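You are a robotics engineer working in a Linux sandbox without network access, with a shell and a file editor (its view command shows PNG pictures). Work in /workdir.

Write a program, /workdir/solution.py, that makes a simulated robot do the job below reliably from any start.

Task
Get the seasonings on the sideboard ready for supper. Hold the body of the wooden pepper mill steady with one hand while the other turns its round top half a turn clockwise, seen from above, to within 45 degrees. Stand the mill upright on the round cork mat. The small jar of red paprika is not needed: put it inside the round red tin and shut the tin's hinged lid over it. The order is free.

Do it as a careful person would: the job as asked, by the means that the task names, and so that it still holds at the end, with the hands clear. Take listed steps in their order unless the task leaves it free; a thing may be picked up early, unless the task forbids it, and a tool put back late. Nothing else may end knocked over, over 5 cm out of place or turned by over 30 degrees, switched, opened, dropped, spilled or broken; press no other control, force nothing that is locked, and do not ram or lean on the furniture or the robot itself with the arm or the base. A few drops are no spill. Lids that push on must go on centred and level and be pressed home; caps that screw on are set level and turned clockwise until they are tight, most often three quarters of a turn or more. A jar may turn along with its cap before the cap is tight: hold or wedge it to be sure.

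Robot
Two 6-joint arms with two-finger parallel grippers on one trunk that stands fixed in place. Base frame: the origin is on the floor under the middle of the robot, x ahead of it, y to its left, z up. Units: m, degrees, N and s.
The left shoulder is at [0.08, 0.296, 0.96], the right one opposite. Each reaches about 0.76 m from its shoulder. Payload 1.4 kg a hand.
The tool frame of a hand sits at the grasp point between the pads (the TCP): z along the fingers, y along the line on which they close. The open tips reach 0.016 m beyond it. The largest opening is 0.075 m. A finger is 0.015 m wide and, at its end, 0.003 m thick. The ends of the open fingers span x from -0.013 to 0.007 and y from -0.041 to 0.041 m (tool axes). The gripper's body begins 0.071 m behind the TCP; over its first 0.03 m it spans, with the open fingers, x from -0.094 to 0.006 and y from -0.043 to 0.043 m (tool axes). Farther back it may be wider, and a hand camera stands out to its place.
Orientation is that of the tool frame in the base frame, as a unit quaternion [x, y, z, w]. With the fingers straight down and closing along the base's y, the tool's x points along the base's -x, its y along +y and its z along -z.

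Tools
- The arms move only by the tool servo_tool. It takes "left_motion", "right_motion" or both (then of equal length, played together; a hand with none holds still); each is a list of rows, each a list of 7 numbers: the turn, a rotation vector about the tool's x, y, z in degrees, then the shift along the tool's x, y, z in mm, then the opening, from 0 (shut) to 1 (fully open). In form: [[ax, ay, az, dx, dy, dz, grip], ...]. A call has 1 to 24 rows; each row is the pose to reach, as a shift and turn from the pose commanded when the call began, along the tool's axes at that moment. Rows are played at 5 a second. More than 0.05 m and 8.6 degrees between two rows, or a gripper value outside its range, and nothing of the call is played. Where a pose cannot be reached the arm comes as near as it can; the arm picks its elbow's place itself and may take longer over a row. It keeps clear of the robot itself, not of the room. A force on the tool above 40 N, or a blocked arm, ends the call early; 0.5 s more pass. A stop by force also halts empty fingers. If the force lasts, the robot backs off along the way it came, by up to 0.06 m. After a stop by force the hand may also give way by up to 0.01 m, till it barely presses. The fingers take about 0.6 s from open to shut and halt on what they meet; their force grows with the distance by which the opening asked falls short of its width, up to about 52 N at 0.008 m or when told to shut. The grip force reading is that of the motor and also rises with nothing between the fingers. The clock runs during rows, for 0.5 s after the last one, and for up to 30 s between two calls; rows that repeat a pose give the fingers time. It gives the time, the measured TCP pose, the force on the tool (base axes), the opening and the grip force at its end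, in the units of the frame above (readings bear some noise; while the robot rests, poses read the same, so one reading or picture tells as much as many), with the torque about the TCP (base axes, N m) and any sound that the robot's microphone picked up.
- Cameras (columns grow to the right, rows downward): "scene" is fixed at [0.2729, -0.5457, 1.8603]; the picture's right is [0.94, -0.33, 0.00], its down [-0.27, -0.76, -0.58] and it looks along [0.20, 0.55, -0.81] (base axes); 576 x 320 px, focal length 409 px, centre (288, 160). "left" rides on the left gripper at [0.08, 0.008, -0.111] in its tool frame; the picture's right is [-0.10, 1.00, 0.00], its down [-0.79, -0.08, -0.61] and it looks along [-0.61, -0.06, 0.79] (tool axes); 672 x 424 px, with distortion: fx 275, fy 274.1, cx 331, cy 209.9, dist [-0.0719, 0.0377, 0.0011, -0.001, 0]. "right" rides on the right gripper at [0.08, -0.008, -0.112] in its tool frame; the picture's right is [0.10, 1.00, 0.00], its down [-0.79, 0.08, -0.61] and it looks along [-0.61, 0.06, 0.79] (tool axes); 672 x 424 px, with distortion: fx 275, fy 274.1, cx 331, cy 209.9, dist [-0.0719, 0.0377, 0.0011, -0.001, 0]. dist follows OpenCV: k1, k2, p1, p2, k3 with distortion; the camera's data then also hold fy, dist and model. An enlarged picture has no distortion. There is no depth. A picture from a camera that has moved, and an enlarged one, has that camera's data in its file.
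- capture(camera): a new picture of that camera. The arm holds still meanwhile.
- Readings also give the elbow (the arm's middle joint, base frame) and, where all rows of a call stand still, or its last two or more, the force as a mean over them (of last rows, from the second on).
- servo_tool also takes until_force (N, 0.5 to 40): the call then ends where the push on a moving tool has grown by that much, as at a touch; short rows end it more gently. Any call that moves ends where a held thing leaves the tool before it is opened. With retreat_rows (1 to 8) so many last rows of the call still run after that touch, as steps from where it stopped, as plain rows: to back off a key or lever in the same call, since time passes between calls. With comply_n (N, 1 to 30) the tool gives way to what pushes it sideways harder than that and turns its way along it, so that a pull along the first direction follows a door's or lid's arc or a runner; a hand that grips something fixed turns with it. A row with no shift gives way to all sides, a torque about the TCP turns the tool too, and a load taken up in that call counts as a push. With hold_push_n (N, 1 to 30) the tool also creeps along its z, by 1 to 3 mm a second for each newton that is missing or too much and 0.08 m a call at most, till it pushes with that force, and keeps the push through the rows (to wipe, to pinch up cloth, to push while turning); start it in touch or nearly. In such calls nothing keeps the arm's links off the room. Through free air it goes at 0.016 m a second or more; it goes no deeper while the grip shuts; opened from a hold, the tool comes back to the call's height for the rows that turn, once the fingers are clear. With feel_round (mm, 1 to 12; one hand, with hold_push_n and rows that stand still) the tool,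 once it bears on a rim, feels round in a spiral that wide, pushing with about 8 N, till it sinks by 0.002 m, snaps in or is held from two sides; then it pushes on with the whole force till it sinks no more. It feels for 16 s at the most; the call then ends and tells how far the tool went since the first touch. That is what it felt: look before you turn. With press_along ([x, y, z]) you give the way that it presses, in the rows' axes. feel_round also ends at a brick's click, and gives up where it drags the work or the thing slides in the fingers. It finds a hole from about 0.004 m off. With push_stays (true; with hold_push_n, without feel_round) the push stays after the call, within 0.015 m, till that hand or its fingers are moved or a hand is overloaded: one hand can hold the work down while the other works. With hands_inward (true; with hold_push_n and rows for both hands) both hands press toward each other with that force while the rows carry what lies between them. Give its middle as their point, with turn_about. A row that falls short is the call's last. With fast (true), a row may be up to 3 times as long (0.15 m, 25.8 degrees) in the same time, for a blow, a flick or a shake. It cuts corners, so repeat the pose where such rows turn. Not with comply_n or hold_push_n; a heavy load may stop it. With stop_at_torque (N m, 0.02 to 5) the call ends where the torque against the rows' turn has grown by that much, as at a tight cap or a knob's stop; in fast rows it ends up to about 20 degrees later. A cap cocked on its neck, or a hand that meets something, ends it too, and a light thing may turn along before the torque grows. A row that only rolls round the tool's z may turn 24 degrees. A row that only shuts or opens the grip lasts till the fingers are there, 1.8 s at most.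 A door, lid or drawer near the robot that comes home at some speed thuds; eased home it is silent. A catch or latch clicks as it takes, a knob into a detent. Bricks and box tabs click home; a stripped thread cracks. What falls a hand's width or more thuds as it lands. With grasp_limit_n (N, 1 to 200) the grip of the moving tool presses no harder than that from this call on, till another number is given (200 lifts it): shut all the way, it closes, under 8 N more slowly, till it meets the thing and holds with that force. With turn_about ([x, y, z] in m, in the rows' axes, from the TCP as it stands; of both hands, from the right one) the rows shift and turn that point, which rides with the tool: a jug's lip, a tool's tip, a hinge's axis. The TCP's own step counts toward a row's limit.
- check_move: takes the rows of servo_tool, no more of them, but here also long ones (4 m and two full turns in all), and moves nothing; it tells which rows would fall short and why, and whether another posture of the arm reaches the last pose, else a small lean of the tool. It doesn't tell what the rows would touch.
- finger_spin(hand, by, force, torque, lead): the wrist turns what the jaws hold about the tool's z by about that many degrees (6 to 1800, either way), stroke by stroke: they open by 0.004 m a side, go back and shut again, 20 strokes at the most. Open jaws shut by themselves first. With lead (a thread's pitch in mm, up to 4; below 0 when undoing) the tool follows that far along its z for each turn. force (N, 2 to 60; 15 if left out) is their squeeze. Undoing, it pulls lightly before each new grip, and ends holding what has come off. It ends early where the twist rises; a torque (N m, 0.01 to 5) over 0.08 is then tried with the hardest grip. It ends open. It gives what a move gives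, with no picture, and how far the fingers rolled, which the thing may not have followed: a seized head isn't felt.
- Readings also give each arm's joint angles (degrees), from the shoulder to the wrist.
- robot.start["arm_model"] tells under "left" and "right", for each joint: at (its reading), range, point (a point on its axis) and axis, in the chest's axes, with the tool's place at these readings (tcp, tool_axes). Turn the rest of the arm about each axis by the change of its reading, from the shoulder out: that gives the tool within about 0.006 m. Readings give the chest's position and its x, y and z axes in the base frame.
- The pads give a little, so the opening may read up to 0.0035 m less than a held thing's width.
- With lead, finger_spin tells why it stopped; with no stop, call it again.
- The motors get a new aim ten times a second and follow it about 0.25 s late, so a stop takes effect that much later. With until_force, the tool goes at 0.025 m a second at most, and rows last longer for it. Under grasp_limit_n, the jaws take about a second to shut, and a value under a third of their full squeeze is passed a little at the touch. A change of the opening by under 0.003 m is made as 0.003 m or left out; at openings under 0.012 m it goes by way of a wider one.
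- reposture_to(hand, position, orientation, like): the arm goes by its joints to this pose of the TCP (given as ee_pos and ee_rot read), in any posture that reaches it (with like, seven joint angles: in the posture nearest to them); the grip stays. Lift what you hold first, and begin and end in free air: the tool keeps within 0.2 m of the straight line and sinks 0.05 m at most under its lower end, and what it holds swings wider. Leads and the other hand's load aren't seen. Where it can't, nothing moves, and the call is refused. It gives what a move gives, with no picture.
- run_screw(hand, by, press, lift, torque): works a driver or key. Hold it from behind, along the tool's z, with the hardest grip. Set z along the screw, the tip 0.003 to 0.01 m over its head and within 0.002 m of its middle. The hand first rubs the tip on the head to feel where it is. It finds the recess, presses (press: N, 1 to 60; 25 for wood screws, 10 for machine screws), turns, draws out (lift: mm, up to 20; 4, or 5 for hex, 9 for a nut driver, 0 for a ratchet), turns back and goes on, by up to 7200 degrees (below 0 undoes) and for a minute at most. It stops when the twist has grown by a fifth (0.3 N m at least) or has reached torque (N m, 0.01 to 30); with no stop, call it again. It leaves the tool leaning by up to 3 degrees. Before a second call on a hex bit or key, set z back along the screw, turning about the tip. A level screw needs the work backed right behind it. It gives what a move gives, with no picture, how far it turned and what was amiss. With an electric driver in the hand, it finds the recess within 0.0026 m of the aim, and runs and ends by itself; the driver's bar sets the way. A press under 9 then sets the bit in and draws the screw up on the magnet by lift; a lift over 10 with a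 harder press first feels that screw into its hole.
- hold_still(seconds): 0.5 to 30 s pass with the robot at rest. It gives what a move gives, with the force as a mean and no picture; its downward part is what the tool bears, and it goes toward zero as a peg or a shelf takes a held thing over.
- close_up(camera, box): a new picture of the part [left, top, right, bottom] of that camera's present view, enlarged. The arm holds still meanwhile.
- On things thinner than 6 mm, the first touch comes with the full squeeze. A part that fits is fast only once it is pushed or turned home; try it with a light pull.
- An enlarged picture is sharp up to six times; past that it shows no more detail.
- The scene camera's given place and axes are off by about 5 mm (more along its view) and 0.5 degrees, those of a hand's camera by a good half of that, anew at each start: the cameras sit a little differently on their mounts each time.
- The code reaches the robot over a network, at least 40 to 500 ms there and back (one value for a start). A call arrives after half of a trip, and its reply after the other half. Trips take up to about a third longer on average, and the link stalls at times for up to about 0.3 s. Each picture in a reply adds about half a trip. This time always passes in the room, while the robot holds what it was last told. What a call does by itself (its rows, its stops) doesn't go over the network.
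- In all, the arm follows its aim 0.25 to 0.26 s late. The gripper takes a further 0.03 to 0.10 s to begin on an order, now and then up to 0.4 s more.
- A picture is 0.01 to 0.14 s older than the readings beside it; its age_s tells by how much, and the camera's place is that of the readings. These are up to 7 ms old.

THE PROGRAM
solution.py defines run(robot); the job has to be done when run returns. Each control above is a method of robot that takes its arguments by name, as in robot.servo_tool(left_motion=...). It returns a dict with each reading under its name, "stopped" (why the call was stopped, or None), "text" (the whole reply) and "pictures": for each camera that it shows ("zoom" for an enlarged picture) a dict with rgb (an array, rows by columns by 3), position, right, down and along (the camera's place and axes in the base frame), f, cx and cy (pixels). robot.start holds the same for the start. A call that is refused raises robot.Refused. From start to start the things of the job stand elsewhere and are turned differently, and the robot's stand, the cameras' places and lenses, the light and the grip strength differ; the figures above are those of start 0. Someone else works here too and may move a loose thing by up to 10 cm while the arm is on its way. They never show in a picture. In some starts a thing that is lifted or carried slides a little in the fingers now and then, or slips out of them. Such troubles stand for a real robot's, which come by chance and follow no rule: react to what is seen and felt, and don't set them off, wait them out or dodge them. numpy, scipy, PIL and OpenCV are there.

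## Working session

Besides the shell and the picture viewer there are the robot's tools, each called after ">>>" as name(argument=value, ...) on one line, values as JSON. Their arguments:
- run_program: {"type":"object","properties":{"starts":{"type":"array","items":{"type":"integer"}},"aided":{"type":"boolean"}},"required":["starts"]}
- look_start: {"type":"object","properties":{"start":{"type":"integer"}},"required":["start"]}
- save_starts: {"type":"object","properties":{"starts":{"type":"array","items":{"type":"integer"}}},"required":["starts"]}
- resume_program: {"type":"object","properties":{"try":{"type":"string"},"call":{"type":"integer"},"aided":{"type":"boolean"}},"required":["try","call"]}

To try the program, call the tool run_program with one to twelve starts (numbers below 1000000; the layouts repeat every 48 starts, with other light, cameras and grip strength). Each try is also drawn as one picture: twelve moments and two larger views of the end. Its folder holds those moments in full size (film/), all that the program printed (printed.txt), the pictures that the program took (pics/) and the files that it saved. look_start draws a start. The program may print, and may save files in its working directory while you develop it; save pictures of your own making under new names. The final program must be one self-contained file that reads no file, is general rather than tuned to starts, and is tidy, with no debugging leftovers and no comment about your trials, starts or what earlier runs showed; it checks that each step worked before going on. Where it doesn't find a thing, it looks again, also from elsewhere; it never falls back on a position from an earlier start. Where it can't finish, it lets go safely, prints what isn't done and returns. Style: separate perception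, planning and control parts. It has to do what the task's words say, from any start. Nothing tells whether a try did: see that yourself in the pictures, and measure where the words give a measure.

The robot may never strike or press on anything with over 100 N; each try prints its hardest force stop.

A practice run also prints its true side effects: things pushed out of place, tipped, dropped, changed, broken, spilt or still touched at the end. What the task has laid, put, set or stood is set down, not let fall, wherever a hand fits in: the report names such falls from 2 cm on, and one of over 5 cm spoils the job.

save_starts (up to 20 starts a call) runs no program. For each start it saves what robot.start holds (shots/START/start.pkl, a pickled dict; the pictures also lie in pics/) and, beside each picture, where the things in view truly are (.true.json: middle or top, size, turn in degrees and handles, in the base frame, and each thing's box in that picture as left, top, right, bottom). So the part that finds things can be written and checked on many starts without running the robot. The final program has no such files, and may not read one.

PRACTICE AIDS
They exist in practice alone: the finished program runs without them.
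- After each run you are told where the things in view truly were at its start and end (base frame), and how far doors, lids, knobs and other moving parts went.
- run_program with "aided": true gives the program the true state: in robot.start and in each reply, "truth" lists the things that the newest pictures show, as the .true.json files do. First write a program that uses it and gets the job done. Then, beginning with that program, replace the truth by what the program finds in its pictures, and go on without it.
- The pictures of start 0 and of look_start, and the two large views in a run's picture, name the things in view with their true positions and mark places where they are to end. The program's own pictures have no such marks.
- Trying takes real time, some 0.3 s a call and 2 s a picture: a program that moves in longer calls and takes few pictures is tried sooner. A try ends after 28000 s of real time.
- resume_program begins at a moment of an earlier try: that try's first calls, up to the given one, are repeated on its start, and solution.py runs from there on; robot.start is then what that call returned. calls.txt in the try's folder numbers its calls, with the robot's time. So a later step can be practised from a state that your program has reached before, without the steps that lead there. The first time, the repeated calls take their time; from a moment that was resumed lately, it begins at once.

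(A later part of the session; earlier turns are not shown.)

```bash
cd /workdir; cat src/20_planning.py
```

```text
# ======================================================================================
# Planning
# ======================================================================================

ROOMY = 0.02  # a margin beyond which more room is worth nothing
TIGHT = 0.002  # a plan with less margin is not carried out
DECOR_DEPTH = 0.19  # behind this depth the sideboard carries its decorations, and the hands keep out
HOLD_HEIGHT, HEAD_GRIP_HEIGHT = 0.019, MILL_HEAD + 0.006
STANCE_SCALE = np.array([1, 1, 1, 0.15, 0.15, 0.08])  # about how far the hand moves with each of a stance's numbers
STANDOFF = 0.07  # where a hand halts before a thing, and where it withdraws to
LIFT = np.array([0, 0, 0.01, 0, 0, 0])  # how far a thing is carried above what it stands on
STROKE = 30 * DEG
SHORT = 0.005  # how far short of the mill's axis the hands stay that hold and turn it
TIN_OPENING, HEAD_OPENING = 0.058, 0.066


def _section_distance(radial, height, inner, outer, low, high):
    """Signed distance to a ring of rectangular section."""
    across, along = np.maximum(inner - radial, radial - outer), np.maximum(low - height, height - high)
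    return np.hypot(np.maximum(across, 0), np.maximum(along, 0)) + np.minimum(np.maximum(across, along), 0)


def lid_distance(lid, points):
    local = apply(inverse(lid), points)
    disc = _section_distance(np.hypot(local[..., 0], local[..., 1]), local[..., 2], -1, RADIUS["lid"], 0, 0.010)
    return np.minimum(disc, np.linalg.norm(local - KNOB, axis=-1) - 0.012)


def ball_distance(points, balls):
    centres, radii = balls
    return np.concatenate([(cdist(part, centres) - radii).min(1) for part in np.array_split(points, len(points) // 999 + 1)])


@dataclass
class World:
    """What a hand has to keep clear of."""

    edge: Edge
    things: dict  # name: pose of the middle of its foot
    lid_angle: float
    back: float = DECOR_DEPTH
    other_arm: tuple = None

    def without(self, *names):
        return replace(self, things={name: frame for name, frame in self.things.items() if name not in names})

    def with_thing(self, name, frame):
        return replace(self, things={**self.things, name: frame})

    def reaching(self, point):
        """The same world with the back boundary moved far enough to grasp at this point."""
        return replace(self, back=max(self.back, self.edge.depth(point) + 0.045))

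    def support(self, points):
        """Height of what a thing would stand on at these places."""
        height = np.full(np.shape(points)[:-1], TOP)
        for name, rise in (("mat", HEIGHT["mat"]), ("tin", TIN_FLOOR)):
            if name in self.things:
                over = np.linalg.norm(points[..., :2] - self.things[name][:2, 3], axis=-1) < RADIUS[name]
                height = np.where(over, TOP + rise, height)
        return height

    def distance(self, points, floors=True):
        """Distance to the nearest obstacle; without floors, what a thing may be stood on doesn't count."""
        depth = self.edge.depth(points)
        nearest = self.back - depth
        if floors:
            nearest = np.minimum(nearest, _section_distance(depth, points[..., 2], 0, 9, 0, TOP))
        for name, frame in self.things.items():
            if name == "lid":
                nearest = np.minimum(nearest, lid_distance(frame, points))
            elif floors or name != "mat":
                local = apply(inverse(frame), points)
                inner = RADIUS["tin"] - TIN_WALL if name == "tin" else -1
                nearest = np.minimum(nearest, _section_distance(np.hypot(local[..., 0], local[..., 1]), local[..., 2],
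                                                                inner, RADIUS[name], 0, HEIGHT[name]))
        if self.other_arm is not None:
            centres, radii = self.other_arm
            close = np.all((points > centres.min(0) - 0.1) & (points < centres.max(0) + 0.1), -1)
            nearest[close] = np.minimum(nearest[close], ball_distance(points[close], self.other_arm))
        return nearest


def skin(name):
    """Points on the surface of a small thing, in its own frame."""
    ring = RADIUS[name] * heading(np.arange(8) * np.pi / 4)
    return np.concatenate([ring + level * HEIGHT[name] * UP for level in (0, 0.25, 0.5, 0.75, 1)])


def margins(world, arm, stances, opening):
    """For each stance, the lesser of the arm's clearance and its slack."""
    joints, slack = arm.solve(tool_pose(stances))
    margin, near = slack + 0.003, slack > -0.01
    centres, radii = arm.balls(joints[near], np.broadcast_to(opening, near.shape)[near])
    margin[near] = np.minimum(margin[near], (world.distance(centres) - radii).min(-1))
    return margin


def load_margins(world, name, frames, floors=False):
    """Clearance of a carried thing at these poses."""
    return world.without(name).distance(apply(frames, skin(name)), floors).min(-1)


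def worth(*parts):
    """Score of several margins: mostly the least of them, a little their mean."""
    parts = np.minimum(np.stack(np.broadcast_arrays(*parts)), ROOMY)
    return 0.8 * parts.min(0) + 0.2 * parts.mean(0), parts.min(0)


def between(stances, count):
    """count evenly spread stances on each leg of a chain of stances, with its ends."""
    share = np.arange(1, count + 1)[:, None] / count
    legs = stances[..., :-1, None, :] + np.diff(stances, axis=-2)[..., None, :] * share
    return np.concatenate([stances[..., :1, :], legs.reshape(stances.shape[:-2] + (-1, 6))], -2)


def stances_at(point, azimuth, dip, roll=0.0):
    azimuth, dip, roll = np.broadcast_arrays(azimuth, dip, roll)
    return np.concatenate([np.broadcast_to(point, azimuth.shape + (3,)), np.stack([azimuth, dip, roll], -1)], -1)


def approach(grasp, rise=0.015):
    """The chain from the halt before a thing to the grasp."""
    halt = grasp.copy()
    halt[..., :3] += rise * UP - STANDOFF * heading(grasp[..., 3])
    return np.stack([halt, grasp], -2)


def backed_off(stance, way):
    """The stance drawn back along the fingers."""
    out = stance.copy()
    out[..., :3] -= way * tool_pose(stance)[..., :3, 2]
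    return out


@dataclass
class Plan:
    arm: Arm
    margin: float
    chains: dict  # name of a move: its stances
    choice: np.ndarray = None  # the parameters that they come from


# ---- Carrying ------------------------------------------------------------------------

@dataclass
class Goal:
    """Where a thing is to stand: within spread of a point or of another thing's middle, the nearer the better."""

    target: object
    spread: float = 0.0
    pull: float = 0.3  # margin that is worth giving up for each metre nearer to it

    @property
    def thing(self):
        return self.target if isinstance(self.target, str) else None

    @property
    def in_tin(self):
        return self.thing == "tin"

    def point(self, world):
        return world.things[self.thing][:3, 3] if self.thing else self.target


def _put_box(goal):
    """Bounds of: the spot's x and y, azimuth, the thing's lean, and the way in (x, y, azimuth, dip)."""
    way = np.array([0.03, 0.03, 0.4, 0.6]) * goal.in_tin
    high = np.r_[goal.spread, goal.spread, 85 * DEG, 10 * DEG, way]
    return -high, high


def _resting(name, grip, angles, spot, height):
    """Stances with these angles that put the thing's middle over a spot and its lowest point at a height."""
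    points = apply(tool_pose(np.c_[np.zeros((len(angles), 3)), angles]) @ grip, skin(name))
    return np.c_[spot[:, :2] - points.mean(1)[:, :2], height - points[..., 2].min(1), angles]


def _put_chain(world, name, grip, goal, rows):
    """Stances from above the goal down to where the thing, held as grip tells, stands."""
    axis = grip[..., :3, 2] @ LEVEL_TOOL.T
    dip, roll = -np.arctan2(axis[..., 0], np.hypot(axis[..., 1], axis[..., 2])), np.arctan2(axis[..., 1], axis[..., 2])
    angles = np.stack(np.broadcast_arrays(rows[:, 2], dip + rows[:, 3], roll), -1)
    spot = goal.point(world)[:2] + rows[:, :2]
    down = _resting(name, grip, angles, spot, world.support(spot))
    if not goal.in_tin:
        return np.stack([down + LIFT, down], 1)
    above = _resting(name, grip, angles + np.c_[rows[:, 6:], np.zeros(len(rows))], spot + rows[:, 4:6],
                     TOP + HEIGHT["tin"] + 0.018)
    free = down + np.outer(rows[:, 7], [0, 0, 0, 0, 0.3, 0]) + [0, 0, 0.03, 0, 0, 0]
    return np.stack([above, free, down], 1)


def _judge_put(world, arm, name, grip, goal, rows):
    chain = _put_chain(world, name, grip, goal, rows)
    path = between(chain, 3 if goal.in_tin else 1)
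    frames = tool_pose(path) @ grip[..., None, :, :]
    parts = [load_margins(world, name, frames).min(1)]
    if goal.in_tin:
        parts.append(margins(world.without(name), arm, path, TIN_OPENING).min(1))
    else:
        leaving = between(approach(chain[:, -1]), 2)
        parts.append(margins(world.without(name), arm, np.concatenate([path[:, :1], leaving], 1), WIDEST).min(1))
        parts.append(world.edge.depth(frames[:, -1, :3, 3]) - RADIUS[name])
    cost = goal.pull * np.linalg.norm(rows[:, :2], axis=1) + 0.02 * abs(rows[:, 3]) + 0.002 * abs(rows[:, 6:]).sum(1)
    return parts, cost, chain


def grasp_stances(name, frame, azimuth, dip):
    return stances_at(frame[:3, 3] + GRIP_HEIGHT[name] * UP, azimuth, dip)


def plan_carry(world, arm, name, goal):
    """Chooses a grasp with which the thing can be both picked up and stood at the goal."""
    frame = world.things[name]
    world = world.reaching(frame[:3, 3]).reaching(goal.point(world))
    facing = np.arctan2(*(frame[:2, 3] - arm.base[:2])[::-1])

    def judge(rows):
        grasp = grasp_stances(name, frame, rows[:, 0], rows[:, 1])
        path = np.concatenate([between(approach(grasp), 3), grasp[:, None] + [0, 0, 0.02, 0, 0, 0]], 1)
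        parts, cost, _ = _judge_put(world, arm, name, inverse(tool_pose(grasp)) @ frame, goal, rows[:, 2:])
        score, margin = worth(margins(world.without(name), arm, path, WIDEST).min(1), *parts)
        return score - cost - 0.002 * abs(rows[:, 0] - facing) - 0.001 * abs(rows[:, 0] - rows[:, 4]), margin

    low, high = _put_box(goal)
    best, margin = search(judge, np.r_[facing - 70 * DEG, 20 * DEG, low], np.r_[facing + 70 * DEG, 55 * DEG, high],
                          rounds=20)
    grasp = grasp_stances(name, frame, *best[:2])
    put = _put_chain(world, name, inverse(tool_pose(grasp)) @ frame, goal, best[None, 2:])[0]
    return Plan(arm, margin, {"pick": approach(grasp), "put": put}, best[2:])


def plan_put(world, arm, name, grip, goal, earlier=None):
    """Chooses how to stand a thing, held as grip tells, at the goal; if it can, much as an earlier plan did."""
    world = world.reaching(goal.point(world))

    def judge(rows):
        parts, cost, chain = _judge_put(world, arm, name, grip, goal, rows)
        score, margin = worth(*parts)
        if earlier is not None:
            cost = cost + 0.03 * np.linalg.norm((chain[:, 0] - earlier.chains["put"][0]) * STANCE_SCALE, axis=1)
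        return score - cost, margin

    best, margin = search(judge, *_put_box(goal), first=300, seeds=[] if earlier is None else [earlier.choice])
    return Plan(arm, margin, {"put": _put_chain(world, name, grip, goal, best[None])[0]}, best)


def free_spots(world, name, point, near=False):
    """A few spots at which a thing might be put down: near a point, or else roomy ones on its way there."""
    along, depth = np.meshgrid(np.arange(-0.3, 0.31, 0.01), np.arange(0.06, 0.145, 0.02))
    spots = world.edge.points(along.ravel(), depth.ravel())
    room = np.min([world.without(name).distance(spots + height * UP, floors=False) for height in (0.03, 0.14)], 0)
    for other, gap in (("mat", 0.03), ("tin", 0.0)):
        if other in world.things:
            room = np.minimum(room, np.linalg.norm(spots - world.things[other][:3, 3], axis=1) - RADIUS[other] + gap)
    merit = np.minimum(room, 0.16) - 0.2 * abs(along.ravel()) - (0.6 if near else 0.1) * np.linalg.norm(spots - point, axis=1)
    merit -= room < RADIUS[name] + 0.04
    found = []
    for _ in range(4):
        found.append(spots[merit.argmax()])
        merit[np.linalg.norm(spots - found[-1], axis=1) < 0.05] = -np.inf
    return found


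# ---- Turning the mill's top ----------------------------------------------------------

def swung(stance, angle):
    """The turning hand's stance after a swing round the mill's axis."""
    out = stance + [0, 0, 0, angle, 0, 0]
    out[..., :3] += SHORT * (heading(stance[..., 3]) - heading(out[..., 3]))
    return out


def turning_chains(foot, angles):
    """The holding and the turning hand's moves for the angles: holder's azimuth and dip, turner's azimuth and dip."""
    hold = stances_at(foot + HOLD_HEIGHT * UP - SHORT * heading(angles[..., 0]), angles[..., 0], angles[..., 1])
    middle = stances_at(foot + HEAD_GRIP_HEIGHT * UP - SHORT * heading(angles[..., 2]), angles[..., 2], angles[..., 3])
    begin, end = swung(middle, STROKE / 2), swung(middle, -STROKE / 2)
    return {"hold": approach(hold, 0.005), "reach": np.stack([backed_off(begin, 0.06), begin], -2),
            "stroke": np.stack([begin, end], -2)}


def plan_turning(world, holder, turner, in_place):
    """Chooses the two grasps and, unless the mill is to stay in place, the spot for them.

    The holder has to come in nearly level, or its fingers would cover the mill's top as well. Its camera then
    hangs lower than the sideboard's top, so the spot lies near the front edge.
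    """
    now = world.things["mill"][:3, 3]
    bare = replace(world.without("mill"), other_arm=None)

    def feet(rows):
        if in_place:
            return np.tile(now, (len(rows), 1))
        return world.edge.points(rows[:, 5], rows[:, 4])

    def judge(rows):
        foot = feet(rows)
        chains = turning_chains(foot, rows)
        swing = np.concatenate([between(chains["stroke"], 2), chains["reach"][:, :1]], 1)
        held, sizes = holder.balls(holder.solve(tool_pose(chains["hold"][:, 1]))[0], 2 * RADIUS["mill"])
        centres, radii = turner.balls(turner.solve(tool_pose(swing))[0], HEAD_OPENING)
        apart = [(ball_distance(moving.reshape(-1, 3), (still, sizes)).reshape(-1, len(radii)) - radii).min()
                 for moving, still in zip(centres, held)]
        parts = [margins(bare, holder, between(chains["hold"], 2), WIDEST).min(1) + 0.004,
                 margins(bare, turner, swing, HEAD_OPENING).min(1), np.array(apart) - 0.004]
        if not in_place:
            parts += [bare.distance(apply(pose(foot + 0.007 * UP), skin("mill"))[:, :8] + 0.04 * UP).min(1) - 0.01,
                      np.linalg.norm((foot - world.things["mat"][:3, 3])[:, :2], axis=1) - RADIUS["mat"] - 0.04]
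        score, margin = worth(*parts)
        return score - 0.004 * abs(rows[:, 1]) - 0.001 * rows[:, 3] + 0.05 * rows[:, 4] - 0.005 * np.linalg.norm(
            foot - now, axis=1), margin

    (hold_low, hold_high), (turn_low, turn_high) = (np.sort(-arm.side * np.array(span) * DEG)
                                                    for arm, span in ((holder, (0, 70)), (turner, (10, 100))))
    best, margin = search(judge, [hold_low, 0, turn_low, 5 * DEG, 0.045, -0.2],
                          [hold_high, 15 * DEG, turn_high, 75 * DEG, 0.09, 0.2], first=600, rounds=20, brood=80)
    return Plan(holder, margin, {"foot": feet(best[None])[0], "angles": best[:4]})


# ---- Shutting the lid ----------------------------------------------------------------

def _lid_moves(world, rows, side):
    """Stances and openings that keep the lid's edge between the jaws while it swings down."""
    (place, inset, behind, azimuth, dip, last_azimuth, last_dip, wide, narrow, last) = rows.T[:, :, None]
    share = np.linspace(0, 1, 8)
    angles = world.lid_angle + (last - world.lid_angle) * share
    lids = lid_frame(world.things["tin"], angles)
    local = (RADIUS["lid"] - inset)[..., None] * heading(place) + (0.004 + behind * (1 - share))[..., None] * UP
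    points = np.einsum("nkij,nkj->nki", lids[..., :3, :3], local) + lids[..., :3, 3]
    azimuth, dip = azimuth + (last_azimuth - azimuth) * share, dip + (last_dip - dip) * share
    normal = np.einsum("nkji,nkj->nki", spin(2, azimuth) @ spin(1, dip), side * lids[..., :3, 2])
    stances = stances_at(points, azimuth, dip, np.unwrap(np.arctan2(normal[..., 2], normal[..., 1])))
    return stances, wide + (narrow - wide) * share, angles


def plan_lid(world, arm):
    """Chooses how the open jaws go astride the lid's edge, to push it over and then to let it down.

    The lid falls shut by itself from about 65 degrees, so the lower the jaws can go with it, the more softly.
    """
    world = world.reaching(world.things["lid"][:3, 3])
    bare, fingers = world.without("lid"), 2 * len(arm.FINGER)

    def judge(rows, side):
        stances, openings, angles = _lid_moves(world, rows, side)
        path = np.concatenate([stances, backed_off(stances[:, -1:], 0.05)], 1)
        room = margins(bare, arm, path, np.c_[openings, openings[:, -1]]).min(1)
        entry = between(np.stack([backed_off(stances[:, 0], 0.06), stances[:, 0]], 1), 3)
        entering = margins(world, arm, entry, openings[:, :1]).min(1)
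        lids = lid_frame(world.things["tin"], angles)
        centres, radii = arm.balls(arm.solve(tool_pose(stances))[0], openings)
        gaps = lid_distance(lids, centres) - radii
        tips = np.stack([np.full_like(openings, 0.002), side * openings / 2, np.full_like(openings, 0.016)], -1)
        outer, inner = (apply(inverse(lids) @ tool_pose(stances), (tips * [1, sign, 1])[:, :, None])[:, :, 0]
                        for sign in (1, -1))
        pushes = np.where(angles > 50 * DEG, RADIUS["lid"] - np.hypot(outer[..., 0], outer[..., 1]), 1).min(1)
        bears = np.where(angles < 85 * DEG, RADIUS["lid"] - np.hypot(inner[..., 0], inner[..., 1]), 1).min(1)
        astride = np.minimum(outer[..., 2] - 0.006, -inner[..., 2]).min(1)
        score, margin = worth(room + 0.004, entering + 0.002, gaps[..., :fingers].min((1, 2)) + 0.010,
                              gaps[..., fingers:].min((1, 2)) - 0.005, pushes - 0.005, astride + 0.01)
        lever = (HINGE[0] - outer[:, 0, 0]) - 0.07
        return (score + 0.2 * np.minimum(bears, 0.015) - 0.012 * rows[:, 9] - 0.03 * rows[:, 7:9].sum(1)
                + 0.1 * np.minimum(lever, 0.02)), margin

    low = [90 * DEG, 0.0, -0.025, -80 * DEG, -10 * DEG, -80 * DEG, -10 * DEG, 0.04, 0.032, 8 * DEG]
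    high = [270 * DEG, 0.045, 0.025, 80 * DEG, 60 * DEG, 80 * DEG, 60 * DEG, WIDEST, 0.06, 42 * DEG]
    found = [(side, *search(lambda rows: judge(rows, side), low, high, first=500, rounds=20, brood=80))
             for side in (1, -1)]
    side, best, margin = max(found, key=lambda each: judge(each[1][None], each[0])[0][0])
    stances, openings, angles = (part[0] for part in _lid_moves(world, best[None], side))
    return Plan(arm, margin, {"enter": np.stack([backed_off(stances[0], 0.06), stances[0]]), "swing": stances,
                              "openings": openings, "angles": angles,
                              "leave": np.stack([stances[-1], backed_off(stances[-1], 0.05)])})


# ---- Getting there -------------------------------------------------------------------

def plan_path(world, arm, start, end, opening, load=None):
    """A chain of stances from start to end round all obstacles; a load (name, grip) is kept low."""
    count = int(np.clip(np.linalg.norm((end - start) * STANCE_SCALE) / 0.04 + 3, 4, 10))

    def chains(rows):
        vias = start + (end - start) * np.array([[1 / 3], [2 / 3]]) + rows.reshape(-1, 2, 6)
        return np.concatenate([np.tile(start, (len(rows), 1, 1)), vias, np.tile(end, (len(rows), 1, 1))], 1)

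    def room_along(path):
        room = margins(world, arm, path, opening)
        if load is None:
            return room, 0.0
        frames = tool_pose(path) @ load[1]
        feet = frames[..., :3, 3]
        room = np.minimum.reduce([room, load_margins(world, load[0], frames),
                                  load_margins(world, load[0], frames, floors=True) + 0.012])
        exposure = (feet[..., 2] - TOP + 2 * np.maximum(0.04 - world.edge.depth(feet), 0) + 0.2 * (1 - frames[..., 2, 2]))
        return room, exposure.mean(-1)

    ends = room_along(np.stack([start, end]))[0]

    def judge(rows):
        path = between(chains(rows), count)
        room, exposure = room_along(path)
        steps = np.linalg.norm(np.diff(path, axis=1) * STANCE_SCALE, axis=-1)
        gone = np.c_[np.zeros(len(rows)), steps.cumsum(1)]
        wanted = np.minimum(np.minimum(ends[0] + 0.3 * gone, ends[1] + 0.3 * (gone[:, -1:] - gone)), 1.5 * ROOMY)
        lack = np.maximum(wanted - room, 0)
        score = -lack.max(1) - lack.mean(1) - 0.02 * gone[:, -1] - 0.1 * exposure - 0.1 * steps.max(1)
        return score, (room - np.minimum(wanted - 2 * TIGHT, 0)).min(1)

    straight = np.zeros((1, 12))
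    if judge(straight)[1][0] >= min(*ends, 1.5 * ROOMY) - 1e-4 and load is None:
        return Plan(arm, max(min(ends), TIGHT), {"path": np.stack([start, end])})
    bound = np.tile([0.2, 0.15, 0.15, 0.6, 0.6, 0.6 * (load is None)], 2)
    seeds = [straight, np.random.default_rng(1).uniform(-bound, bound, (60, 12)) / 3]
    best, margin = search(judge, -bound, bound, first=100, rounds=16, brood=40, seeds=seeds)
    return Plan(arm, margin, {"path": chains(best[None])[0]})


def plan_lookout(world, arm, along, target):
    """A stance in front of the sideboard, near this place along it, from which the hand's camera sees the target."""
    point = world.edge.points(along, -0.11) + 0.15 * UP
    wanted = np.r_[point, np.arctan2(*(target - point)[1::-1]) * 0.7, 40 * DEG, 0.0]
    span = np.array([0.12, 0.1, 0.08, 0.4, 0.2, 0.0])

    def judge(rows):
        room = margins(world, arm, wanted + rows * span, WIDEST)
        return np.minimum(room, 2 * ROOMY) - 0.005 * (rows ** 2).sum(1), room

    return wanted + span * search(judge, -np.ones(6), np.ones(6), first=100, rounds=8, brood=40, seeds=[np.zeros(6)])[0]
```

```bash
cd /workdir; cat src/30_control.py src/40_task.py
```

```text
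# ======================================================================================
# Control
# ======================================================================================

BRISK, STEADY, GENTLE = 0.03, 0.02, 0.012  # the tool's shift from row to row
ROW_TURN = 4.5 * DEG  # the most that the tool, or any joint, turns from row to row


class Trouble(Exception):
    """A step has not gone as planned."""


class Hand:
    """Moves one hand to where it is truly meant to be, by what the belief knows of the arm's errors."""

    def __init__(self, robot, arm, belief):
        self.robot, self.arm, self.belief, self.side = robot, arm, belief, arm.name
        self.aim = belief.tools[self.side]  # the pose last commanded
        self.opening = WIDEST  # the opening last commanded
        self.way_out = None  # opening and stances by which it gets clear of what it is near
        self.trim = np.zeros(6)  # by how much the commands must lead for the soft joints to get there
        self.sag = np.zeros(6)  # the part of that which is due to the load last lifted

    @property
    def stance(self):
        return stance_of(self.belief.tool(self.side))

    @property
    def width(self):
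        return self.belief.openings[self.side]

    def _commands(self, stances):
        tools = tool_pose(stances)
        read = inverse(self.belief.error(self.side, self.arm.solve(tools)[0] - self.arm.offsets)) @ tools
        return pose(read[..., :3, 3] + self.trim[:3], turn(self.trim[3:]) @ read[..., :3, :3])

    def _lag(self):
        read = self.belief.tools[self.side]
        return np.r_[self.aim[:3, 3] - read[:3, 3], turn_vector(self.aim[:3, :3] @ read[:3, :3].T)]

    def _play(self, poses, openings):
        for first in range(0, len(poses), 24):
            batch, grips = poses[first:first + 24], openings[first:first + 24]
            steps = inverse(self.aim) @ batch
            rows = np.c_[turn_vector(steps[:, :3, :3]) / DEG, steps[:, :3, 3] * 1000, np.clip(grips / WIDEST, 0, 1)]
            reply = self.robot.servo_tool(**{self.side + "_motion": rows.tolist()})
            self.belief.note(reply)
            self.aim, self.opening = batch[-1], grips[-1]
            if reply["stopped"] or any("out of reach" in key for key in reply):
                self.aim = self.belief.tools[self.side]
            if reply["stopped"]:
                raise Trouble(f"the {self.side} hand was stopped: {reply['stopped']}")

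    def follow(self, chain, pace=GENTLE, openings=None):
        """Goes through these stances, with these openings or the present one."""
        chain = np.array(chain, ndmin=2)
        openings = np.r_[self.opening, np.broadcast_to(self.opening if openings is None else openings, len(chain))]
        chain = np.r_[[self.stance], chain]
        marks = np.linspace(0, len(chain) - 1, 100 * (len(chain) - 1) + 1)
        poses = self._commands(np.column_stack([np.interp(marks, np.arange(len(chain)), column) for column in chain.T]))
        poses = nudge(np.outer(np.maximum(1 - marks, 0), twist(self.aim @ inverse(poses[0])))) @ poses
        steps = twist(inverse(poses[:-1]) @ poses[1:])
        swings = np.c_[np.linalg.norm(steps[:, 3:], axis=1), abs(np.diff(self.arm.solve(poses)[0], axis=0))]
        time = np.r_[0, np.cumsum(np.maximum(np.linalg.norm(steps[:, :3], axis=1) / pace, swings.max(1) / ROW_TURN) + 1e-6)]
        rows = np.searchsorted(time, np.linspace(0, time[-1], int(time[-1]) + 2)[1:] - 1e-9)
        self._play(poses[rows], np.interp(marks[rows], np.arange(len(chain)), openings))

    def settle(self, stance, within=0.002):
        """Corrects the hand's place in free air until it rests at this stance."""
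        for _ in range(3):
            miss = twist(inverse(tool_pose(stance)) @ self.belief.tool(self.side))
            if np.linalg.norm(miss[:3]) < within and np.linalg.norm(miss[3:]) < 2 * DEG:
                return
            self.trim = self._lag()
            self.follow(stance)

    def lift(self):
        """Raises a load just clear of what it stands on. About half of the lead this takes is the joints' friction."""
        raised, self.trim = self.stance + LIFT, np.zeros(6)
        self.follow(raised + LIFT)
        self.settle(raised, 0.006)
        self.sag = self._lag() / 2

    def touch_down(self, stance):
        """Lowers a load till it stands, which is expected at this stance."""
        for beyond in (0.003, 0.007, 0.011):
            before = self.stance[2]
            self.follow(stance - [0, 0, beyond, 0, 0, 0])
            if before - self.stance[2] < 0.0015 and self.stance[2] < stance[2] + 0.004:
                return

    def grip(self, opening):
        self._play(np.array([self.aim] * 2), np.full(2, opening))

    def back_out(self):
        """Opens the jaws and leaves what the hand is near, by the way it has been given."""
        if self.way_out is not None:
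            (opening, chain), self.way_out = self.way_out, None
            if opening > self.opening:
                self.grip(opening)
            self.follow(chain)
            self.trim = np.zeros(6)


# ======================================================================================
# The job
# ======================================================================================

THINGS = ("tin", "mat", "mill", "jar")
GOOD = 0.008  # a margin with which no other way is looked for
LOOKOUT, PARKING = 0.13, 0.33  # how far aside of the middle a hand looks over the sideboard, and waits
WIDTHS = {"mill": (0.034, 0.060), "head": (0.036, 0.056), "jar": (0.032, 0.047)}  # of jaws shut on these
ATTEMPTS = 5  # at each step


class Job:
    def __init__(self, robot):
        arms = {side: Arm(side, robot.start) for side in ("left", "right")}
        self.belief = Belief(arms, robot.start)
        self.sight = Sight(robot, self.belief)
        self.hands = {side: Hand(robot, arm, self.belief) for side, arm in arms.items()}
        self.mishaps = (Trouble, robot.Refused)
        self.failures = Counter()  # step: how often it has failed
        self.least = GOOD  # the margin that the present attempt at a step asks of its first move
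        self.stowed = False  # whether the jar has been seen in the tin
        self.turned = 0.0  # how far the mill's top has been turned

    # ---- Getting about and looking ---------------------------------------------------

    def other(self, hand):
        return self.hands["left" if hand.side == "right" else "right"]

    def world(self):
        return World(self.sight.edge, self.belief.frames(), self.belief.lid_angle)

    def travel(self, hand, stance):
        centres, radii = zip(*self.belief.bulk(self.other(hand).side))
        world = replace(self.world(), other_arm=(np.concatenate(centres), np.concatenate(radii)))
        load = self.belief.load(hand.side)
        world = world.reaching(hand.stance[:3]).reaching(stance[:3]).without(*(load or ())[:1])
        plan = plan_path(world, hand.arm, hand.stance, stance, hand.width, load)
        if plan.margin < 0:
            raise Trouble(f"the {hand.side} hand has no clear way")
        hand.trim = hand.sag * (load is not None)
        hand.follow(plan.chains["path"][1:], BRISK if load is None else STEADY)

    def stand_by(self, hand, aside=PARKING, target=None):
        """Takes an empty hand in front of the sideboard, from where its camera sees the things."""
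        edge, side = self.sight.edge, hand.arm.side
        target = edge.points(side * max(aside - 0.23, 0), 0.1) if target is None else target
        stance = plan_lookout(self.world(), hand.arm, side * aside, target)
        if np.linalg.norm((stance - hand.stance) * STANCE_SCALE) > 0.025:
            self.travel(hand, stance)

    def unknown(self):
        return [name for name in THINGS if name not in self.belief.anchors]

    def survey(self):
        """Finds the things and the sideboard's edge, and learns how far each hand is off."""
        self.sight.interpret(self.sight.scene, THINGS)
        self.sight.weigh_edge()
        for hand in self.hands.values():
            hand.follow(hand.stance - [0.06, 0, 0, 0, 0, 0], STEADY)
        for hand in self.hands.values():
            for aside in (LOOKOUT, PARKING):
                self.stand_by(hand, aside)
                self.sight.look(hand.side, *self.unknown())
                self.sight.weigh_edge()

    def views(self, name, first=None):
        """Looks for a thing from more and more places, and yields what each picture shows."""
        hands = sorted(self.hands.values(), key=lambda hand: hand is not first)
        for hand in hands:
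            yield self.sight.look(hand.side, name)
        if name in self.belief.frames():
            yield self.sight.look_closely(self.belief.place(name), name)
        yield self.sight.look("scene", name)
        for hand in hands[::-1]:
            if hand.way_out is None and self.belief.load(hand.side) is None:
                for aside in (LOOKOUT, -0.02, 0.45, PARKING):
                    try:
                        self.stand_by(hand, aside, self.belief.place(name) if name in self.belief.frames() else None)
                    except Trouble:
                        continue
                    yield self.sight.look(hand.side, name)
                yield self.sight.look("scene", name)

    def locate(self, name, first=None):
        if not any(name in seen for seen in self.views(name, first)):
            raise Trouble(f"the {name} is not to be seen")
        return self.belief.place(name)

    def close_in(self, hand, name, chain, opening):
        """Brings the open jaws round a thing along a chain of stances, which is corrected by sight on the way."""
        planned = self.belief.place(name)

        def corrected(limit):
            shift = self.locate(name, hand) - planned
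            if np.linalg.norm(shift) > limit:
                raise Trouble(f"the {name} is not where it was")
            return chain + np.r_[shift, 0, 0, 0]

        if abs(hand.opening - opening) > 0.002:
            hand.grip(opening)
        self.travel(hand, chain[0])
        hand.way_out = opening, chain[:1]
        near = corrected(0.012)
        hand.follow(near[0] + (near[1] - near[0]) * 0.4)
        near = corrected(0.012)
        hand.follow(near[1])
        hand.settle(near[1])
        return near

    def clasp(self, hand, part):
        hand.grip(0.0)
        self.check_width(hand, part)

    @staticmethod
    def holds(hand, part):
        return WIDTHS[part][0] < hand.width < WIDTHS[part][1]

    def check_width(self, hand, part):
        if not self.holds(hand, part):
            raise Trouble(f"the {hand.side} hand does not hold the {part}")

    # ---- Carrying --------------------------------------------------------------------

    def carry_plan(self, world, name, goal):
        """The better hand's plan for carrying a thing to the goal."""
        plans, ends = [], np.array([world.things[name][:3, 3], goal.point(world)])
        for arm in sorted(self.belief.arms.values(), key=lambda arm: np.linalg.norm(ends - arm.base, axis=1).max()):
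            if not plans or plans[0].margin < 1.5 * GOOD and np.linalg.norm(ends - arm.base, axis=1).max() < 0.76:
                plans.append(plan_carry(world, arm, name, goal))
        return max(plans, key=lambda plan: plan.margin)

    def route(self, name, goal):
        """The first leg's goal and plan: to the goal itself, or to a spot from where it is easier to reach."""
        world = self.world()
        best = goal, self.carry_plan(world, name, goal)
        margin = best[1].margin
        for spot in free_spots(world, name, goal.point(world)) if margin < GOOD else []:
            second = self.carry_plan(world.with_thing(name, pose(spot)), name, goal)
            if second.margin > margin + 0.003:
                first = self.carry_plan(world, name, Goal(spot))
                if first.margin > margin + 0.003:
                    best, margin = (Goal(spot), first), min(first.margin, second.margin)
            if margin > 1.3 * GOOD:
                break
        if margin < self.least:
            raise Trouble(f"there is too little room to carry the {name}")
        self.least = TIGHT
        return best

    def carry(self, name, goal):
        """Takes a thing to the goal, and returns the hand that has put it there."""
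        for each in (goal.thing, name):
            if each == name or each in self.unknown():
                self.locate(each)
        for _ in range(3):
            leg, plan = self.route(name, goal)
            hand = self.hands[plan.arm.name]
            self.stand_by(self.other(hand))
            self.close_in(hand, name, plan.chains["pick"], WIDEST)
            self.clasp(hand, name)
            self.belief.set_held(name, hand.side)
            hand.way_out = None
            hand.lift()
            self.put(hand, leg, plan)
            if leg is goal:
                return hand
            self.locate(name, hand)
        raise Trouble(f"there is no way for the {name}")

    def put(self, hand, goal, plan=None):
        """Stands what a hand holds at the goal, and leaves it."""
        name = self.belief.load(hand.side)[0]
        for _ in range(5):
            self.check_width(hand, name)
            seen = self.sight.look(hand.side)
            if goal.thing and goal.thing not in seen:
                self.locate(goal.thing, self.other(hand))
            plan = plan_put(self.world(), hand.arm, *self.belief.load(hand.side), goal, plan)
            if plan.margin < TIGHT:
                raise Trouble(f"there is no room to put the {name} down")
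            chain = plan.chains["put"]
            if np.linalg.norm((chain[0] - hand.stance) * STANCE_SCALE) < 0.02:
                break
            self.travel(hand, chain[0])
        hand.way_out = (TIN_OPENING, chain[-2::-1]) if goal.in_tin else (WIDEST, approach(chain[-1])[:1])
        hand.trim = np.zeros(6)
        hand.follow(chain)
        self.check_width(hand, name)
        hand.touch_down(chain[-1])
        self.set_free(name)
        hand.back_out()

    def set_free(self, name):
        """Takes a thing that is no longer held to stand right below where it was."""
        foot = self.belief.place(name)
        foot[2] = self.world().support(foot)
        self.belief.set_standing(name, pose(foot), spreads([5, 5, 0.3], 0))
        if name == "jar" and np.linalg.norm((foot - self.belief.place("tin"))[:2]) < RADIUS["tin"]:
            del self.belief.anchors[name]

    def let_go(self, hand):
        """Empties a hand after a mishap, and takes it out of the way."""
        load = self.belief.load(hand.side)
        if load and self.holds(hand, load[0]):
            if hand.way_out is not None:
                hand.follow(hand.way_out[1][-1:] if load[0] == "mill" else hand.way_out[1])
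                hand.way_out = None
            here = self.belief.place(load[0])
            self.put(hand, Goal(free_spots(self.world(), load[0], here, near=True)[0], 0.01))
        elif load:
            self.set_free(load[0])
            hand.way_out = hand.way_out or (WIDEST, approach(hand.stance)[:1])
        hand.back_out()
        self.stand_by(hand)

    # ---- The four steps --------------------------------------------------------------

    def jar_shows_in_tin(self, hand):
        for camera in (hand.side, None):
            self.sight.look(camera) if camera else self.sight.look_closely(self.belief.place("tin"))
            if self.sight.matcher.wood_in_tin(self.belief) > 0.0002:
                return True
        return False

    def stow_jar(self):
        if "jar" in self.unknown() and "tin" not in self.unknown():
            self.stowed = self.jar_shows_in_tin(self.hands["right"])
        if not self.stowed:
            self.stowed = self.jar_shows_in_tin(self.carry("jar", Goal("tin", 0.03, 0.05)))
        if not self.stowed:
            raise Trouble("the jar does not show in the tin")

    def shut_lid(self):
        self.locate("lid", self.hands["right"])
        plans = []
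        for arm in sorted(self.belief.arms.values(), key=lambda arm: np.linalg.norm(self.belief.place("lid") - arm.base)):
            if not plans or plans[0].margin < GOOD:
                plans.append(plan_lid(self.world(), arm))
        plan = max(plans, key=lambda each: each.margin)
        if plan.margin < self.least:
            raise Trouble("there is too little room to shut the lid")
        hand, chains, planned = self.hands[plan.arm.name], plan.chains, self.belief.place("lid")
        self.stand_by(self.other(hand))
        hand.grip(chains["openings"][0])
        self.travel(hand, chains["enter"][0])
        shift = np.r_[self.locate("lid", hand) - planned, 0, 0, 0]
        if np.linalg.norm(shift) > 0.012:
            raise Trouble("the lid is not where it was")
        hand.way_out = hand.opening, chains["enter"][:1] + shift
        hand.follow(chains["enter"] + shift)
        hand.settle(chains["enter"][1] + shift, 0.004)
        hand.way_out = None
        hand.follow(chains["swing"][1:] + shift, openings=chains["openings"][1:])
        hand.follow(chains["leave"][1:] + shift)
        self.belief.set_lid(0.0, 3 * DEG)
        self.stand_by(hand)
        self.locate("lid", self.other(hand))
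        if not self.lid_is_shut():
            raise Trouble("the lid is not shut")

    def turning_plan(self, in_place):
        world, arms = self.world(), list(self.belief.arms.values())
        plans = [plan_turning(world, holder, turner, in_place) for holder, turner in (arms, arms[::-1])]
        return max(plans, key=lambda plan: plan.margin - 0.02 * np.linalg.norm(plan.chains["foot"] - self.belief.place("mill")))

    def turn_top(self):
        self.locate("mill")
        plan = self.turning_plan(in_place=True)
        if plan.margin < GOOD:
            plan = self.turning_plan(in_place=False)
            if plan.margin >= self.least:
                self.locate("mill", self.carry("mill", Goal(plan.chains["foot"])))
                plan = self.turning_plan(in_place=True)
        if plan.margin < self.least:
            raise Trouble("there is too little room for both hands at the mill")
        holder = self.hands[plan.arm.name]
        turner = self.other(holder)
        self.stand_by(turner)
        self.close_in(holder, "mill", turning_chains(self.belief.place("mill"), plan.chains["angles"])["hold"], WIDEST)
        self.clasp(holder, "mill")
        self.belief.loosen("mill", spreads([3, 3, 0], 0))
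        reach = turning_chains(self.belief.place("mill"), plan.chains["angles"])["reach"]
        begin = self.close_in(turner, "mill", reach, HEAD_OPENING)[1]
        while not self.top_is_turned():
            self.stroke(holder, turner, begin)
        turner.back_out()
        self.stand_by(turner)
        holder.back_out()

    def stroke(self, holder, turner, begin):
        """Turns the mill's top on by one stroke, and takes the open jaws back for the next."""
        self.clasp(turner, "head")
        before = [self.belief.tool(hand.side)[:3, :3] for hand in (holder, turner)]
        try:
            turner.follow(swung(begin, -min(STROKE, np.pi - self.turned)))
        finally:
            turns = [turn_vector(self.belief.tool(hand.side)[:3, :3] @ axes.T)[2] for hand, axes in zip((holder, turner), before)]
            self.turned += turns[0] - turns[1]
        self.check_width(turner, "head")
        self.check_width(holder, "mill")
        if turns[0] - turns[1] < 3 * DEG:
            raise Trouble("the mill's top does not turn")
        turner.grip(HEAD_OPENING)
        turner.follow(begin)
        turner.settle(begin, 0.003)

    def stand_mill(self):
        self.locate("mill", self.carry("mill", Goal("mat", 0.02)))
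        if not self.mill_is_on_mat():
            raise Trouble("the mill is not on the mat")

    # ---- The order of the steps ------------------------------------------------------

    def lid_is_shut(self):
        return self.belief.lid_angle < 5 * DEG

    def top_is_turned(self):
        return self.turned > np.pi - 10 * DEG

    def mill_is_on_mat(self):
        return not {"mill", "mat"} & set(self.unknown()) and not self.belief.holder("mill") and np.linalg.norm(
            (self.belief.place("mill") - self.belief.place("mat"))[:2]) < 0.045

    def open_steps(self):
        """What is not done yet, and whether it may come next."""
        steps = {self.stow_jar: (self.stowed, True), self.shut_lid: (self.lid_is_shut(), self.stowed),
                 self.turn_top: (self.top_is_turned(), True),
                 self.stand_mill: (self.mill_is_on_mat(), self.top_is_turned() or self.failures[self.turn_top] >= ATTEMPTS)}
        return {step: ready for step, (done, ready) in steps.items() if not done}

    def next_step(self):
        steps = [step for step, ready in self.open_steps().items() if ready and self.failures[step] < ATTEMPTS]
        return min(steps, key=lambda step: self.failures[step], default=None)

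    def attempt(self, step):
        self.least = TIGHT if self.failures[step] else GOOD
        try:
            step()
        except self.mishaps as mishap:
            print(f"{step.__name__}: {mishap}")
            self.failures[step] += 1
            self.clear_hands()

    def clear_hands(self):
        for hand in sorted(self.hands.values(), key=lambda hand: (hand.way_out is None, -hand.stance[2])):
            for _ in range(3):
                try:
                    self.let_go(hand)
                    break
                except self.mishaps as mishap:
                    print(f"clearing the {hand.side} hand: {mishap}")

    def review(self):
        """Takes the hands clear and looks everything over."""
        self.clear_hands()
        for side in self.hands:
            self.sight.look(side)


def run(robot):
    job = Job(robot)
    job.survey()
    for _ in range(3):
        while step := job.next_step():
            job.attempt(step)
        job.review()
        if not job.next_step():
            break
    undone = [step.__name__.replace("_", " ") for step in job.open_steps()]
    print("Not done: " + ", ".join(undone) if undone else "Done.")
```

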